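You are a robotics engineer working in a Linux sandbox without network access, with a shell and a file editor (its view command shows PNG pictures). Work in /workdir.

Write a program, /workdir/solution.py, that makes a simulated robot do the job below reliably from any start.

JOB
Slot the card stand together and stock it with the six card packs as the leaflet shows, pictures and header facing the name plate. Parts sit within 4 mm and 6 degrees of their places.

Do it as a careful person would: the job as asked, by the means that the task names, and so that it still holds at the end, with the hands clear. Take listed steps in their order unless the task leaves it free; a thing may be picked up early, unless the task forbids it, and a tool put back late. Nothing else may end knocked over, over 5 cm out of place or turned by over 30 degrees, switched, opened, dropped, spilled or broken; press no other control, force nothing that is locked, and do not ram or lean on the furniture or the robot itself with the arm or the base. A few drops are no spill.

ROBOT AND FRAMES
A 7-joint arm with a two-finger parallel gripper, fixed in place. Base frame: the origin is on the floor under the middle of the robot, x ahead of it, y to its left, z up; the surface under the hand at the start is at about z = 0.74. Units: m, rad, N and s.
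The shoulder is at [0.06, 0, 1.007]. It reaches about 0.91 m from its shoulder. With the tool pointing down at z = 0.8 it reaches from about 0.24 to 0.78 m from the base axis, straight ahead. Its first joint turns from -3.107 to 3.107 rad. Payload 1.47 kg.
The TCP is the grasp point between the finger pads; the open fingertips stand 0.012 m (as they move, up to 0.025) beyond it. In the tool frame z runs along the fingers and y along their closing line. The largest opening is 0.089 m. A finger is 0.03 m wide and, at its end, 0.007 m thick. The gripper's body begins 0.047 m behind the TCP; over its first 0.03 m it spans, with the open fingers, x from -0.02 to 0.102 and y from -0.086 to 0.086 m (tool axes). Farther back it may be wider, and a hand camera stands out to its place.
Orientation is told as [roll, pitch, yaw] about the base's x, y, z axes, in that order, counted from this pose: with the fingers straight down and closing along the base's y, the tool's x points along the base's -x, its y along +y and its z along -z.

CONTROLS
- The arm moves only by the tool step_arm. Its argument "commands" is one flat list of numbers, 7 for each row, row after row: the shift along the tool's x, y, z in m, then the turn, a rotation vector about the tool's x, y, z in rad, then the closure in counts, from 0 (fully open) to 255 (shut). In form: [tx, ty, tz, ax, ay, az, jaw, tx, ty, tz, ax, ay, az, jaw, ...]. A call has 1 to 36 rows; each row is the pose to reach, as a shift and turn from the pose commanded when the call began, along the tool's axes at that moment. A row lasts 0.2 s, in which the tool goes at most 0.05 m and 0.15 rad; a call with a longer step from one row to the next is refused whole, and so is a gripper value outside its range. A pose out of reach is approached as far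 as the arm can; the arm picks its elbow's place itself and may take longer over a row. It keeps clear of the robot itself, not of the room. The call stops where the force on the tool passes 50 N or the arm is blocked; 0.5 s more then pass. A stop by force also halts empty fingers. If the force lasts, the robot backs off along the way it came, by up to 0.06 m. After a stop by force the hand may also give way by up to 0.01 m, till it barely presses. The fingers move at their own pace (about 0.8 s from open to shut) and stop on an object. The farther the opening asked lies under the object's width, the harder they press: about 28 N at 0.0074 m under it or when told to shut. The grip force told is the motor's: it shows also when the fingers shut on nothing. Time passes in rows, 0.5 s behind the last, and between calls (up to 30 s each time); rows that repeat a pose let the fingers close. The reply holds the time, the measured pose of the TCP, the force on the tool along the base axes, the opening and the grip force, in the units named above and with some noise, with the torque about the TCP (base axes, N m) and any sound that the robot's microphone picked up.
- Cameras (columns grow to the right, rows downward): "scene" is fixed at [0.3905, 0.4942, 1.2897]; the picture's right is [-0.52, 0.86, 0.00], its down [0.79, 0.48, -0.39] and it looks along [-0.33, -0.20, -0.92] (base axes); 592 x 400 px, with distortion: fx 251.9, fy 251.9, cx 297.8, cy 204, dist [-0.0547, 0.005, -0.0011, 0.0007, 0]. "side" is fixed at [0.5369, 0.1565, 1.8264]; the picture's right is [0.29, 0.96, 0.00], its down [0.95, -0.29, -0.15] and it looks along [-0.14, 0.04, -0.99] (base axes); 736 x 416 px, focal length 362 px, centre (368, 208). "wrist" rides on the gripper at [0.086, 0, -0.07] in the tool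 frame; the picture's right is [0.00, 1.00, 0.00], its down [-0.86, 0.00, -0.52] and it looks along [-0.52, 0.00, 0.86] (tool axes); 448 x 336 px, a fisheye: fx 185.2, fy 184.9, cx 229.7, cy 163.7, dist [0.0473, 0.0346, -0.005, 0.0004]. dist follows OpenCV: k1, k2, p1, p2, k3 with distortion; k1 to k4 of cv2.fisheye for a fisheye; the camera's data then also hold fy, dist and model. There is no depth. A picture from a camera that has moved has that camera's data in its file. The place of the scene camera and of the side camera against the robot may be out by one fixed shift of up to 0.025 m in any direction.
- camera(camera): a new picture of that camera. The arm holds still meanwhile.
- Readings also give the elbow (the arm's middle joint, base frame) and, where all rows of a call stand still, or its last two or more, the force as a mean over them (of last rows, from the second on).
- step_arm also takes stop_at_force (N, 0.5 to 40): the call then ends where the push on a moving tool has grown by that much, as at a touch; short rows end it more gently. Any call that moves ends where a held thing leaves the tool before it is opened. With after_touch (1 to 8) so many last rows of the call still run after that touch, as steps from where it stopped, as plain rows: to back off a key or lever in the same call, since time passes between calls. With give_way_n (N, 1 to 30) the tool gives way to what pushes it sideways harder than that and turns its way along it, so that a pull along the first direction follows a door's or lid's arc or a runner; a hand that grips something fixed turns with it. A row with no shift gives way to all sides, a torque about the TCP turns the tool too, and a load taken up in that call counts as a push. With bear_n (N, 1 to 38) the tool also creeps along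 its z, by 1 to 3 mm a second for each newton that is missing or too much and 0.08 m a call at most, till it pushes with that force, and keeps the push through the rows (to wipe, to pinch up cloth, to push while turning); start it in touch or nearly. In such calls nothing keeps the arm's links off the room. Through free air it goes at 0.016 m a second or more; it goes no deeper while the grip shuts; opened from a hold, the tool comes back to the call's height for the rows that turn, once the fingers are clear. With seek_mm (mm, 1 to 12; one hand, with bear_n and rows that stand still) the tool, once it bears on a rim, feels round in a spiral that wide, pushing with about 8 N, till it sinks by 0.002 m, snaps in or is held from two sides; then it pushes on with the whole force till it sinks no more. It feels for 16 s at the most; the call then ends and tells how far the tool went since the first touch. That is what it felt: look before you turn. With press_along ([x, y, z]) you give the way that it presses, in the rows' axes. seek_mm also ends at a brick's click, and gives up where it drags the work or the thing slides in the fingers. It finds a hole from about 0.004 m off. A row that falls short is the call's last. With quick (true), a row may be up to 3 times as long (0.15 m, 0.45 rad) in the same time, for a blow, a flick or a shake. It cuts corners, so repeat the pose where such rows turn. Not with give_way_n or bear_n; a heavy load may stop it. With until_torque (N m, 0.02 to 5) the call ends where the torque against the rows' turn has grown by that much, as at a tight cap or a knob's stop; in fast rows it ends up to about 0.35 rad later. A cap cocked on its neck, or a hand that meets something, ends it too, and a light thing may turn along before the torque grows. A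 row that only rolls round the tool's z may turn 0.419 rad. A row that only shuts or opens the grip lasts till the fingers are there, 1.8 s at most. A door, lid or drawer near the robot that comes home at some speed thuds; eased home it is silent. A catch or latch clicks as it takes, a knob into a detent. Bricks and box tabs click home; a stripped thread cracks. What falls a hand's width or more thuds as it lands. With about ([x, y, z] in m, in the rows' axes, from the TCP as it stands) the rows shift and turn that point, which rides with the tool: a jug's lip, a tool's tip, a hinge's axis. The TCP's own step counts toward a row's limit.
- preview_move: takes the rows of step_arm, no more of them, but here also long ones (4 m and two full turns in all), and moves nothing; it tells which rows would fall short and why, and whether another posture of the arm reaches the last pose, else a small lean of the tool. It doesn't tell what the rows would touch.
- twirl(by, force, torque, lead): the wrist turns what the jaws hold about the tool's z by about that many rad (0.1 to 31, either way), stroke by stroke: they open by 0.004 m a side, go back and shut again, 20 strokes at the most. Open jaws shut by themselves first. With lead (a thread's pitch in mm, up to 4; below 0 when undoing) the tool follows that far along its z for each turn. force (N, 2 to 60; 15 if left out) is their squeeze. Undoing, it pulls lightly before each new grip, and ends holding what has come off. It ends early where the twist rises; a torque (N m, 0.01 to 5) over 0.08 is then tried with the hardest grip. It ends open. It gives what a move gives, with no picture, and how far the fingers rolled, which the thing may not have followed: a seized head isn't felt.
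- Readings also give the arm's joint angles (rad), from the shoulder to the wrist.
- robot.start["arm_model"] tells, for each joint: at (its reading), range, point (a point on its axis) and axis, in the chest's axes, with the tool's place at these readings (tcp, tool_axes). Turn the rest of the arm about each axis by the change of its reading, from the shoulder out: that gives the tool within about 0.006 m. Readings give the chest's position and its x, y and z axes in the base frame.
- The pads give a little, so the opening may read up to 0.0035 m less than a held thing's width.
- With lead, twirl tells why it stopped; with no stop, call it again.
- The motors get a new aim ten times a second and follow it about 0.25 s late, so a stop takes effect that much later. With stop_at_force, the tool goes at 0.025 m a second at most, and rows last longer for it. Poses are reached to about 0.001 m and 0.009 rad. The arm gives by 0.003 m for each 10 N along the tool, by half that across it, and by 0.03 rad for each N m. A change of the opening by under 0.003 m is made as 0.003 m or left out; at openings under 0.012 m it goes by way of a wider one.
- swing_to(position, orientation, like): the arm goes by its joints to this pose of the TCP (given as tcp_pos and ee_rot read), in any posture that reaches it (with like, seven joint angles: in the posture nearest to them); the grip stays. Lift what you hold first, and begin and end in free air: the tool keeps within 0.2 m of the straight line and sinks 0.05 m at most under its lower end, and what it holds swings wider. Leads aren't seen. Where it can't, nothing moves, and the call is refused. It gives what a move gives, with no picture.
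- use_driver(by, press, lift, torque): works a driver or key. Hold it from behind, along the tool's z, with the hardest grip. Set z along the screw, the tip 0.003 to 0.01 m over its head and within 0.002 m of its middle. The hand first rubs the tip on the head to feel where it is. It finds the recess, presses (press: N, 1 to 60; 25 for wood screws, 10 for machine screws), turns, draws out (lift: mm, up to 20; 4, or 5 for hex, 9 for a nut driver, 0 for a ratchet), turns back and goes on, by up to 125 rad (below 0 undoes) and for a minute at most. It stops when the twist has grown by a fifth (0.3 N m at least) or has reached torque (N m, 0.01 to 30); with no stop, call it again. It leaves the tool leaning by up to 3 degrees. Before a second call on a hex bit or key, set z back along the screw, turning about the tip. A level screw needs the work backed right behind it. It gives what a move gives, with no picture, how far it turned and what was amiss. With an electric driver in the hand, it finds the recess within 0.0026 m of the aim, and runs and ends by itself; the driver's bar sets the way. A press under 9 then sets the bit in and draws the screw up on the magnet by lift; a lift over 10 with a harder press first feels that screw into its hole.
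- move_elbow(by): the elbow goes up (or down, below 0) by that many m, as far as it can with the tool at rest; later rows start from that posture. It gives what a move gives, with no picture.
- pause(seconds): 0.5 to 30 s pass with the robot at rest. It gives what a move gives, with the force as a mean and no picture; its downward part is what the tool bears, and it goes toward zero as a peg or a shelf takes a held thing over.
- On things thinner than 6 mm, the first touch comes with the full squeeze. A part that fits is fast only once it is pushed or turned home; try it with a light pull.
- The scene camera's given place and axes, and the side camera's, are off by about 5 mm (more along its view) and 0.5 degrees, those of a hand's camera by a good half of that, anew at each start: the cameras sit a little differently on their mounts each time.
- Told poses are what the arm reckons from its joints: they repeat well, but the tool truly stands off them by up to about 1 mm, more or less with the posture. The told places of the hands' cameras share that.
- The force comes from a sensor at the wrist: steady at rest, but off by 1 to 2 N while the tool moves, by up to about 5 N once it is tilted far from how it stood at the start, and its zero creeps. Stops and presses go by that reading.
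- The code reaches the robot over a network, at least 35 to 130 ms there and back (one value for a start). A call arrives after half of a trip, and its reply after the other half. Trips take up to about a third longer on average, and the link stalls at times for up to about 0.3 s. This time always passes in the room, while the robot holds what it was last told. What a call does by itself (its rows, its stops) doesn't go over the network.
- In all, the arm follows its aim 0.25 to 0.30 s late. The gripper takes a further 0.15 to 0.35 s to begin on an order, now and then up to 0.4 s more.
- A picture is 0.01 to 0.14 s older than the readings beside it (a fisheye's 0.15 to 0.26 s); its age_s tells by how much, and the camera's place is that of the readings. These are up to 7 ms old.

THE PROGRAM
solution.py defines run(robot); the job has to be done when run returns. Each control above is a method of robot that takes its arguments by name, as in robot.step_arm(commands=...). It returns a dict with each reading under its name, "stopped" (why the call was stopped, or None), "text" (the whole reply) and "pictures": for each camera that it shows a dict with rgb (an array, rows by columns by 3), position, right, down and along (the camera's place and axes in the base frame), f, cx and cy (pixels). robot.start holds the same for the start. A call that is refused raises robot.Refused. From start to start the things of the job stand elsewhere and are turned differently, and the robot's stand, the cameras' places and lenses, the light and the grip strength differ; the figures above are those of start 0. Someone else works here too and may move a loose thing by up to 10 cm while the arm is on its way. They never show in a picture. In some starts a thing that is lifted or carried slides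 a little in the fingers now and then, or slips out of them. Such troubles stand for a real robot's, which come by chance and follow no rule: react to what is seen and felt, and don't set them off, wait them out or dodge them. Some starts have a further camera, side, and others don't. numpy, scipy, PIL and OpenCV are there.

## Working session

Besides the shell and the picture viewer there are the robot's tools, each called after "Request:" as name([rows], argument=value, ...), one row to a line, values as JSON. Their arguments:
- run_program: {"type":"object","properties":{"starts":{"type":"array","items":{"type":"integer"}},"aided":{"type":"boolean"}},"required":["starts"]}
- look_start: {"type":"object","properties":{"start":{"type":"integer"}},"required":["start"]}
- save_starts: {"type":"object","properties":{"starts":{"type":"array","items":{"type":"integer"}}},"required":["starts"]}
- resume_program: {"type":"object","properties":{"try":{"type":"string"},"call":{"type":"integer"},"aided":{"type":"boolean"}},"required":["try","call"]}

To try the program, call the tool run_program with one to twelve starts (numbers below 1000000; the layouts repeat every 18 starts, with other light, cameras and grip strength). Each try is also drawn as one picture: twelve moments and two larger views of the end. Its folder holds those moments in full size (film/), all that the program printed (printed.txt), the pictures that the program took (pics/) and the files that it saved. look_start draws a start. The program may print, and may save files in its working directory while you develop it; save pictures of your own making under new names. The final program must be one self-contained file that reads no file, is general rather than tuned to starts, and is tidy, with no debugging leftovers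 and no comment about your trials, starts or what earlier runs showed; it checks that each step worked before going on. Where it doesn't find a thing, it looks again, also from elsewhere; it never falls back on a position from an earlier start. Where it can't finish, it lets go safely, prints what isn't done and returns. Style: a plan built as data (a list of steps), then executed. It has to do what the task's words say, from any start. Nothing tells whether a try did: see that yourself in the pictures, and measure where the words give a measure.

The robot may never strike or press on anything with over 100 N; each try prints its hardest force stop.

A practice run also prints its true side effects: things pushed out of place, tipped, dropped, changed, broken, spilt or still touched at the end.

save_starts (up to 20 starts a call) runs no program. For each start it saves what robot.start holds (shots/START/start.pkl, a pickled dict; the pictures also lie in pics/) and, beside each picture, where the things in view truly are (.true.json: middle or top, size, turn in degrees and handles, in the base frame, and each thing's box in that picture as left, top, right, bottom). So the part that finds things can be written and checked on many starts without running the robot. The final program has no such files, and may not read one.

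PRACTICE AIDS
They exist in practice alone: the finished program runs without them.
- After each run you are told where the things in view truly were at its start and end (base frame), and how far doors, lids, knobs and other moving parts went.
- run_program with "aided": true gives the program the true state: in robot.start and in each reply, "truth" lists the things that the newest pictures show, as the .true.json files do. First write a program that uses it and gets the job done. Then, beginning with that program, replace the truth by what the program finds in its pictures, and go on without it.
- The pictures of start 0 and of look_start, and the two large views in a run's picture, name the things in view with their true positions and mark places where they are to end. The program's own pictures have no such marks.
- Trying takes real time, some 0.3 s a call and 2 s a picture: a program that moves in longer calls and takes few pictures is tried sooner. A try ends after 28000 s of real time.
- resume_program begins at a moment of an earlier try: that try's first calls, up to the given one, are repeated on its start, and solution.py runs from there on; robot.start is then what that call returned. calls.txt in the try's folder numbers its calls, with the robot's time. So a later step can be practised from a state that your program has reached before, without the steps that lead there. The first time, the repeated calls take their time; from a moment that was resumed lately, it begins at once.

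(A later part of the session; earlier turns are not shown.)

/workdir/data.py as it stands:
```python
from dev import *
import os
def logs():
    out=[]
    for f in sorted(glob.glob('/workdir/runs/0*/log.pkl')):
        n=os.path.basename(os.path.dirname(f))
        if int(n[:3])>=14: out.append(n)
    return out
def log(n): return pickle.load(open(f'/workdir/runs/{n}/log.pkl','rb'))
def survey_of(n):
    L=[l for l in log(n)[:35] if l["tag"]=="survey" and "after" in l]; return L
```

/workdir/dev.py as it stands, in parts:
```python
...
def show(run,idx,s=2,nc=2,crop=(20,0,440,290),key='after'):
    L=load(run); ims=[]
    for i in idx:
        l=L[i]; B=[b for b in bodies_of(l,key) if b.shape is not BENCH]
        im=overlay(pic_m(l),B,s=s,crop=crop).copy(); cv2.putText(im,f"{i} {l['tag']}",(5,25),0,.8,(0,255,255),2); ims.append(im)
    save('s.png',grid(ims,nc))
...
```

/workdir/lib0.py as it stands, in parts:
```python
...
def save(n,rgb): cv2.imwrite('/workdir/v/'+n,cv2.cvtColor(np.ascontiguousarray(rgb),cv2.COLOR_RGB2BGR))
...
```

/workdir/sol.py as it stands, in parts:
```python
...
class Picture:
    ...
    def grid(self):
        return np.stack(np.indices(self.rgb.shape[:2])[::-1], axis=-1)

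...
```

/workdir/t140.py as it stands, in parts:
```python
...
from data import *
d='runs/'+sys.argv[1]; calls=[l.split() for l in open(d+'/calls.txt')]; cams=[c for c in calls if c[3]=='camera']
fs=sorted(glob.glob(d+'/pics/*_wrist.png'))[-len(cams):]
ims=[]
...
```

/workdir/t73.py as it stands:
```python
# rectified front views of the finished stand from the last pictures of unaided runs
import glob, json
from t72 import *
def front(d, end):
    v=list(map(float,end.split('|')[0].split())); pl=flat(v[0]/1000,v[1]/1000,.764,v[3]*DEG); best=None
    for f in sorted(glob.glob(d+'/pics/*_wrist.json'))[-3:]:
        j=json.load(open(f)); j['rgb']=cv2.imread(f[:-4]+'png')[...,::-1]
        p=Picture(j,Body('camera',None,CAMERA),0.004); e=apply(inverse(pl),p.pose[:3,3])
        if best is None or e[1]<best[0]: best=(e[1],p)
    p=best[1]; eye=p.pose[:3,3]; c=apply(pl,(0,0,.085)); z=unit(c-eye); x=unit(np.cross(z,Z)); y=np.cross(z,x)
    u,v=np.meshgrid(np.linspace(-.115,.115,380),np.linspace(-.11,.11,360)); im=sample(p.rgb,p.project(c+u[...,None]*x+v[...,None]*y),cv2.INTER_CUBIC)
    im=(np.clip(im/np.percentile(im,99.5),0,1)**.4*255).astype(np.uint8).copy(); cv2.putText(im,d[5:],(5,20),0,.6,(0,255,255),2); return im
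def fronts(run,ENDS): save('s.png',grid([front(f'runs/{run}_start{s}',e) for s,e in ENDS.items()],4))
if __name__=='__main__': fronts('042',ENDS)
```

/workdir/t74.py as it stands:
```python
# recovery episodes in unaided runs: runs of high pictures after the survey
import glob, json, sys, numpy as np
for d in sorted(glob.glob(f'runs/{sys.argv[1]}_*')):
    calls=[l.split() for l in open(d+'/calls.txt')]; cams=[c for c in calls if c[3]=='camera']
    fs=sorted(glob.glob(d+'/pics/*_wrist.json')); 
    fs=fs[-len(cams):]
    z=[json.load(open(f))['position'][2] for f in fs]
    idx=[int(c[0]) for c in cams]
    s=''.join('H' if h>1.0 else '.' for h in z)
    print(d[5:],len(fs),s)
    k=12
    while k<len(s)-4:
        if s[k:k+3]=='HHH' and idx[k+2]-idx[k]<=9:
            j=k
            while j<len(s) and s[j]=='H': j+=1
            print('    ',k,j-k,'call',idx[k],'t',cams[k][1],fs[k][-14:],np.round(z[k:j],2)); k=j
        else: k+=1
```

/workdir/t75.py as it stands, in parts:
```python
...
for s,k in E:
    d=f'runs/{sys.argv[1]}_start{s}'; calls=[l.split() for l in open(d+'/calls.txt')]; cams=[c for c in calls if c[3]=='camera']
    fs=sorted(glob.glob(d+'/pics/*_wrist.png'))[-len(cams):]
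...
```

```bash
cd /workdir; cat > e086.py <<'EOF'
from t73 import *
ENDS = {
184: "495 266 755 56|449 199 825 56|540 333 825 56|538 236 786 56|509 256 803 56|480 276 837 -124|452 295 897 56|524 247 796 56|548 282 813 56|499 211 813 55|466 286 864 56|519 302 847 56|469 230 847 56|494 267 830 -124|441 250 881 55|489 321 881 55",
185: "395 319 755 -155|469 353 825 -155|322 285 825 -155|374 366 786 25|388 334 803 25|403 303 837 -155|418 271 897 -155|410 286 864 25|420 369 813 -155|342 333 813 -156|396 318 830 -155|357 301 847 -155|435 337 847 -155|381 349 796 25|449 305 881 -155|372 270 881 -155",
186: "391 175 755 149|461 134 825 149|322 216 825 149|418 220 786 -31|400 190 803 -31|382 160 837 -31|364 130 897 149|373 145 864 150|373 228 813 149|446 183 813 149|391 175 830 149|429 153 847 149|354 197 847 149|409 204 796 -30|336 167 881 149|410 124 881 150",
187: "487 254 755 -42|426 308 825 -42|547 201 825 -42|452 215 786 138|475 241 803 138|499 267 837 138|521 293 897 -42|464 229 796 -42|495 200 813 -42|430 256 813 -42|511 280 864 -42|454 283 847 -42|517 226 847 -42|488 255 830 -42|478 309 881 -41|542 252 881 -41",
188: "448 146 755 78|431 67 825 78|465 225 825 78|499 135 786 -102|465 142 803 -102|431 150 837 -102|397 157 897 78|447 147 830 -102|491 180 813 78|473 96 813 78|481 138 796 -102|457 187 847 79|439 103 847 78|413 154 864 78|405 111 881 78|424 196 881 79",
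189: "486 257 755 54|438 192 825 54|533 323 825 54|528 227 786 54|499 247 803 54|471 268 837 54|443 289 897 54|457 279 864 54|488 201 813 54|539 272 813 54|485 258 830 54|460 222 847 54|511 292 847 53|513 238 796 -126|483 313 881 54|432 243 881 54",
190: "438 243 755 -130|490 305 825 -130|387 180 825 -130|398 276 786 50|425 253 803 50|452 231 837 50|479 209 897 -130|466 220 864 -130|384 233 813 -130|439 299 813 -130|439 242 830 50|410 210 847 -130|466 276 847 -130|412 266 796 50|493 255 881 -129|438 188 881 -129",
191: "493 207 755 -138|553 260 825 -138|432 152 825 -138|458 246 786 42|481 219 803 -138|505 193 837 -138|528 167 897 -138|493 205 830 42|437 203 813 -138|502 261 813 -138|516 181 864 42|460 177 847 -138|525 234 847 -139|470 231 796 -138|483 151 881 -139|548 207 881 -138",
192: "371 220 755 84|364 140 825 84|379 301 825 84|423 215 786 84|389 218 803 -96|354 222 837 -96|319 226 897 84|336 225 864 84|402 173 813 84|412 260 813 84|371 221 830 84|377 262 847 84|369 178 847 84|406 217 796 -96|332 181 881 85|341 266 881 85",
193: "464 346 755 153|536 309 825 153|391 382 825 153|487 392 786 -27|471 361 803 -27|455 330 837 153|440 298 897 153|463 345 830 153|442 396 813 153|518 358 813 153|447 314 864 153|425 366 847 154|502 326 847 153|478 377 796 153|409 334 881 153|485 295 881 153",
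194: "544 152 755 -32|476 195 825 -32|613 110 825 -32|517 108 786 -32|535 138 803 148|554 168 837 148|572 197 897 -32|527 124 796 -32|489 147 813 -32|562 99 813 -32|563 182 864 -32|581 129 847 -32|508 175 847 -32|546 153 830 148|526 204 881 -32|599 159 881 -32",
195: "442 134 755 45|385 76 825 45|499 191 825 45|479 97 786 -135|454 122 803 -135|430 146 837 -135|405 171 897 45|417 158 864 45|437 78 813 45|497 139 813 45|466 109 796 -135|473 163 847 46|412 102 847 46|442 134 830 -135|447 188 881 45|387 127 881 45",
}
show(ENDS); fronts('086',ENDS)
EOF
python3 e086.py; python3 t74.py 086; cmp solution.py runs/086_start195/solution.py && echo same
```

```text
184 0.7 0.8 0.9 0.6 0.6 0.7 0.7 1.5 0.8 1.7 0.8 2.8 1.3 1.6 0.9 | max 2.8 yaw 1
185 0.4 1.0 1.4 1.0 0.7 1.0 1.4 1.5 2.0 1.1 0.5 2.0 0.3 1.8 0.1 | max 2.0 yaw 1
186 1.0 1.3 0.3 0.3 0.3 0.3 0.5 0.5 1.1 1.2 1.0 2.0 1.1 1.0 1.4 | max 2.0 yaw 1
187 0.7 1.6 0.3 0.4 0.4 1.2 0.8 1.5 1.2 1.5 0.4 2.0 1.2 2.4 0.2 | max 2.4 yaw 1
188 0.7 0.7 0.5 0.5 0.5 0.4 1.2 1.5 1.5 1.2 2.2 1.9 0.3 1.7 0.2 | max 2.2 yaw 1
189 0.9 0.9 1.0 1.2 1.1 1.3 1.7 1.5 2.1 1.2 1.6 1.7 1.1 2.2 1.6 | max 2.2 yaw 1
190 0.6 1.5 0.8 1.3 1.0 0.9 1.4 1.5 1.1 2.6 0.4 1.3 1.3 1.6 0.4 | max 2.6 yaw 1
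191 1.6 0.6 0.3 1.1 1.1 1.0 0.7 2.1 2.1 2.1 2.9 1.4 2.6 1.2 2.3 | max 2.9 yaw 1
192 1.9 0.5 0.6 0.7 0.5 0.6 1.4 1.1 0.8 0.9 0.7 2.4 1.6 1.7 2.6 | max 2.6 yaw 1
193 0.6 1.0 1.2 1.2 1.2 1.3 1.5 1.5 2.0 0.9 1.7 1.1 1.8 0.7 0.5 | max 2.0 yaw 1
194 1.1 1.2 1.0 0.9 1.4 0.6 0.7 2.3 2.3 0.9 0.9 0.8 1.6 2.6 1.4 | max 2.6 yaw 0
195 0.8 0.9 0.3 0.6 0.6 0.3 0.9 0.5 0.9 2.1 0.5 2.3 1.5 1.6 0.6 | max 2.3 yaw 1
086_start184 101 HHHHHHHHHHH......................H...HH..H....H.............HH.H......HH.H..HH....HH.H............HHH
086_start185 97 HHHHHHHHHHH..........HHH........HHH..H...HH..H....H.........HH.H..HH.H..HH....................HHH
     21 3 call 67 t 149.6 084_wrist.json [1.02 1.02 1.02]
     32 3 call 108 t 223.6 131_wrist.json [1.04 1.04 1.04]
086_start186 100 HHHHHHHHHHH.....HHH........HHH..........H...HH..H....H.........HH.H..HHHH..HH....HH.H............HHH
     16 3 call 48 t 123.0 061_wrist.json [1.02 1.02 1.02]
     27 3 call 95 t 203.6 116_wrist.json [1.02 1.02 1.02]
     69 4 call 260 t 522.9 297_wrist.json [1.07 1.07 1.02 1.06]
086_start187 103 HHHHHHHHHHH.....................HHH..H...HH..H....H...........HH.H..HH.H..HH....HH.H................HHH
     32 3 call 116 t 262.4 142_wrist.json [1.04 1.04 1.04]
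086_start188 119 HHHHHHHHHHH........HHH..........HHHHH..HHHHH..H...HHH..H.............HH.H..HH.H..HH....HH.H.....................HH..HHH
     19 3 call 61 t 140.8 077_wrist.json [1.02 1.02 1.02]
     32 5 call 110 t 239.0 135_wrist.json [1.02 1.   1.07 1.07 1.07]
     39 5 call 134 t 291.4 162_wrist.json [1.11 1.08 1.1  1.1  1.1 ]
     50 3 call 173 t 364.6 205_wrist.json [1.02 1.02 1.02]
086_start189 93 HHHHHHHHHHH......................H...HH..H....H.........HH.H..HH.H..HH....HH.H............HHH
086_start190 109 HHHHHHHHHHH......HHH....HHH........HHH......H...HH..H.H............HH.H..HH.H..HH....HH.H........HHH......HHH
     17 3 call 62 t 142.6 078_wrist.json [1.05 1.05 1.05]
     24 3 call 87 t 200.7 108_wrist.json [1.02 1.02 1.02]
     35 3 call 128 t 279.5 155_wrist.json [1.04 1.04 1.04]
     97 3 call 367 t 776.8 412_wrist.json [1.05 1.05 1.05]
086_start191 105 HHHHHHHHHHH..................H...HH..HHH..H.H.H.H..............HH.H..HH.H..HH..........HHH............HHH
     37 3 call 135 t 278.6 162_wrist.json [1.05 1.04 1.05]
     87 3 call 322 t 647.0 363_wrist.json [1.05 1.05 1.05]
086_start192 104 HHHHHHHHHHH........HHH....HHH......HHHHH..HH..H....H..HHH.....HHH..HH.H..HH.H..HH....................HHH
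     19 3 call 64 t 146.2 081_wrist.json [1.02 1.02 1.02]
     26 3 call 90 t 196.8 112_wrist.json [1.04 1.04 1.04]
     35 5 call 121 t 261.2 148_wrist.json [1.02 1.01 1.07 1.07 1.07]
     54 3 call 189 t 389.5 222_wrist.json [1.07 1.07 1.07]
     62 3 call 215 t 432.9 250_wrist.json [1.04 1.04 1.04]
086_start193 93 HHHHHHHHHHH......................H...HH..H....H.........HH.H..HH.H..HH....HH.H........HH..HHH
086_start194 93 HHHHHHHHHHH......................H...HH..H....H.........HH.H..HH....HH....HH.H............HHH
086_start195 106 HHHHHHHHHHH........HHH............HHH..H...HH..H..HHH..H.............HH.H..HH.H..HH....HH.H............HHH
     19 3 call 67 t 144.3 083_wrist.json [1.02 1.02 1.02]
     34 3 call 122 t 253.0 147_wrist.json [1.04 1.04 1.04]
     50 3 call 178 t 364.3 209_wrist.json [1.11 1.11 1.11]
same
```

View /workdir/v/s.png

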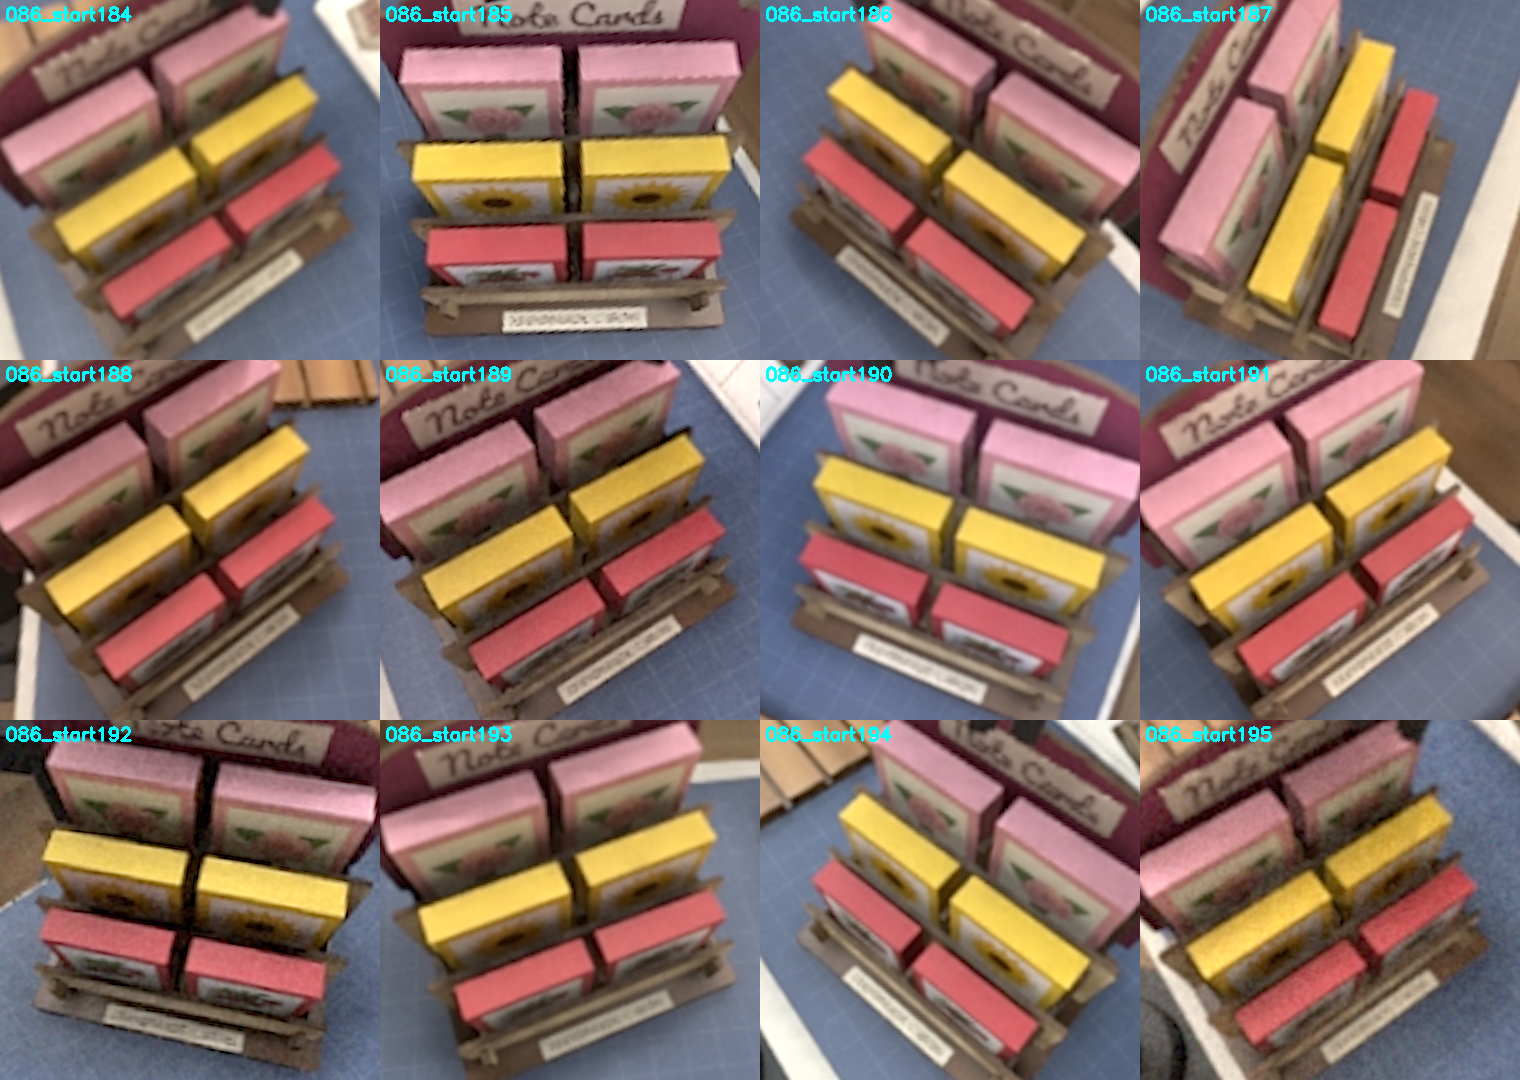

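```bash
cd /workdir; cat > t151.py <<'EOF'
import glob, sys
from data import *
E=eval(sys.argv[2]); ims=[]
for s,k in E:
    d=f'runs/{sys.argv[1]}_start{s}'; calls=[l.split() for l in open(d+'/calls.txt')]; cams=[c for c in calls if c[3]=='camera']
    fs=sorted(glob.glob(d+'/pics/*_wrist.png'))[-len(cams):]
    for j in (k-2,k-1,k):
        im=cv2.imread(fs[j])[...,::-1].astype(float); im=(np.clip(im/np.percentile(im,99),0,1)**.8*255).astype(np.uint8)
        im=cv2.resize(im,None,fx=.66,fy=.66,interpolation=cv2.INTER_AREA)
        cv2.putText(im,f'{s} k{j} call {cams[j][0]}',(5,16),0,.5,(0,255,255),2); ims.append(im)
save(sys.argv[3],grid(ims,6))
EOF
python3 t151.py 086 "[(185,21),(185,32),(186,16),(186,27),(186,71),(187,32),(188,19),(188,34),(188,41),(188,50),(190,17),(190,24)]" ep1.png
python3 t151.py 086 "[(190,35),(190,97),(191,37),(191,87),(192,19),(192,26),(192,37),(192,54),(192,62),(195,19),(195,34),(195,50)]" ep2.png
```

```text
(no output)
```

View /workdir/v/ep1.png

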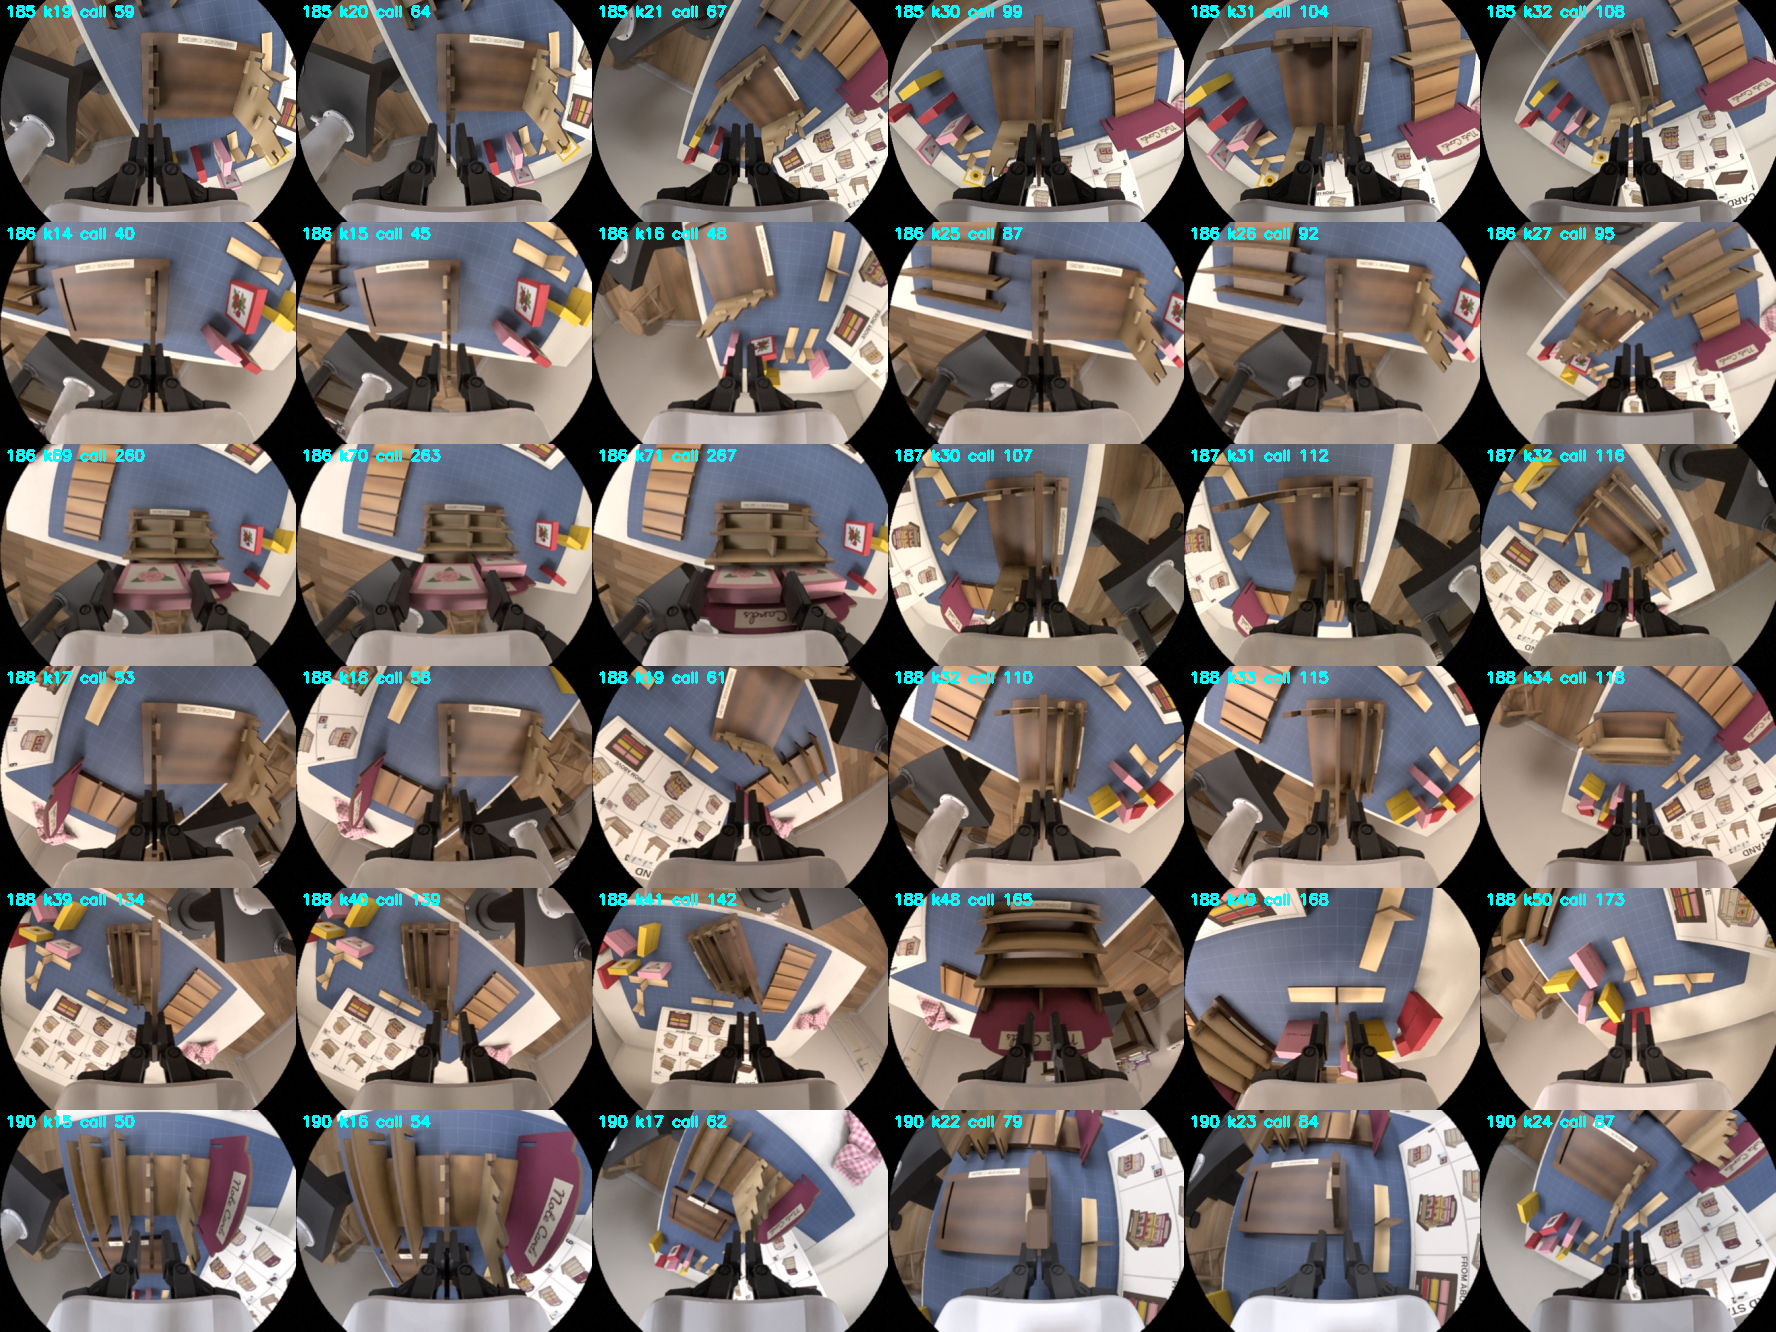

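View /workdir/v/ep2.png

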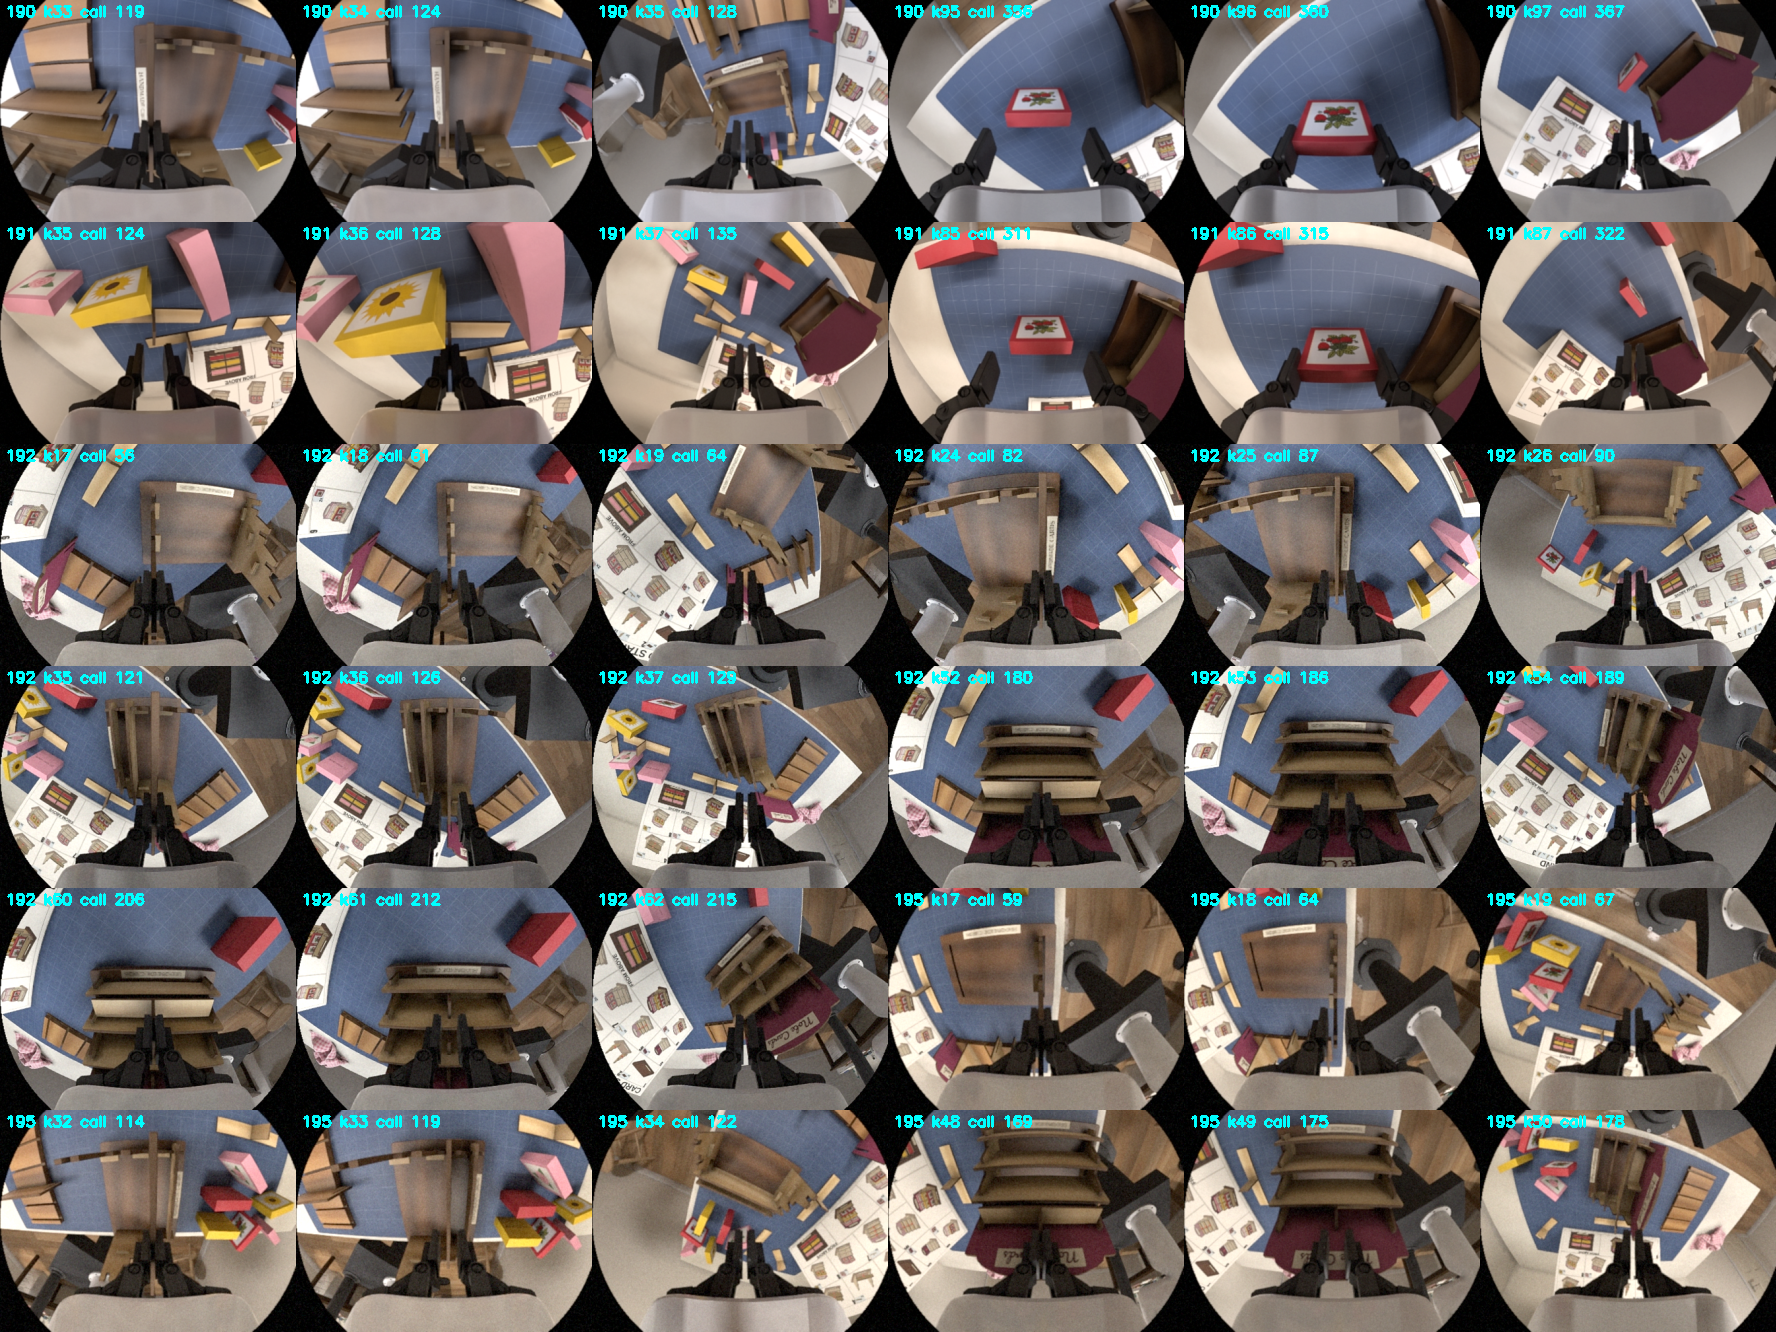

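```bash
cd /workdir; cmp solution.py final_v7.py && cmp solution.py runs/086_start184/solution.py && echo "solution.py is the tested clean build"; grep -n -E "^(import|from) |print\(" solution.py
```

```text
solution.py is the tested clean build
7:import contextlib
8:import functools
9:import itertools
10:from collections import namedtuple
12:import cv2
13:import numpy as np
14:from scipy.ndimage import distance_transform_edt
15:from scipy.spatial.transform import Rotation
2255:            print(f"Stopped at: {step.action} {step.part}".strip() + f", because {trouble}.")
2260:    print("Not in place: " + ", ".join(undone) if undone else "The stand is built and stocked.")
```

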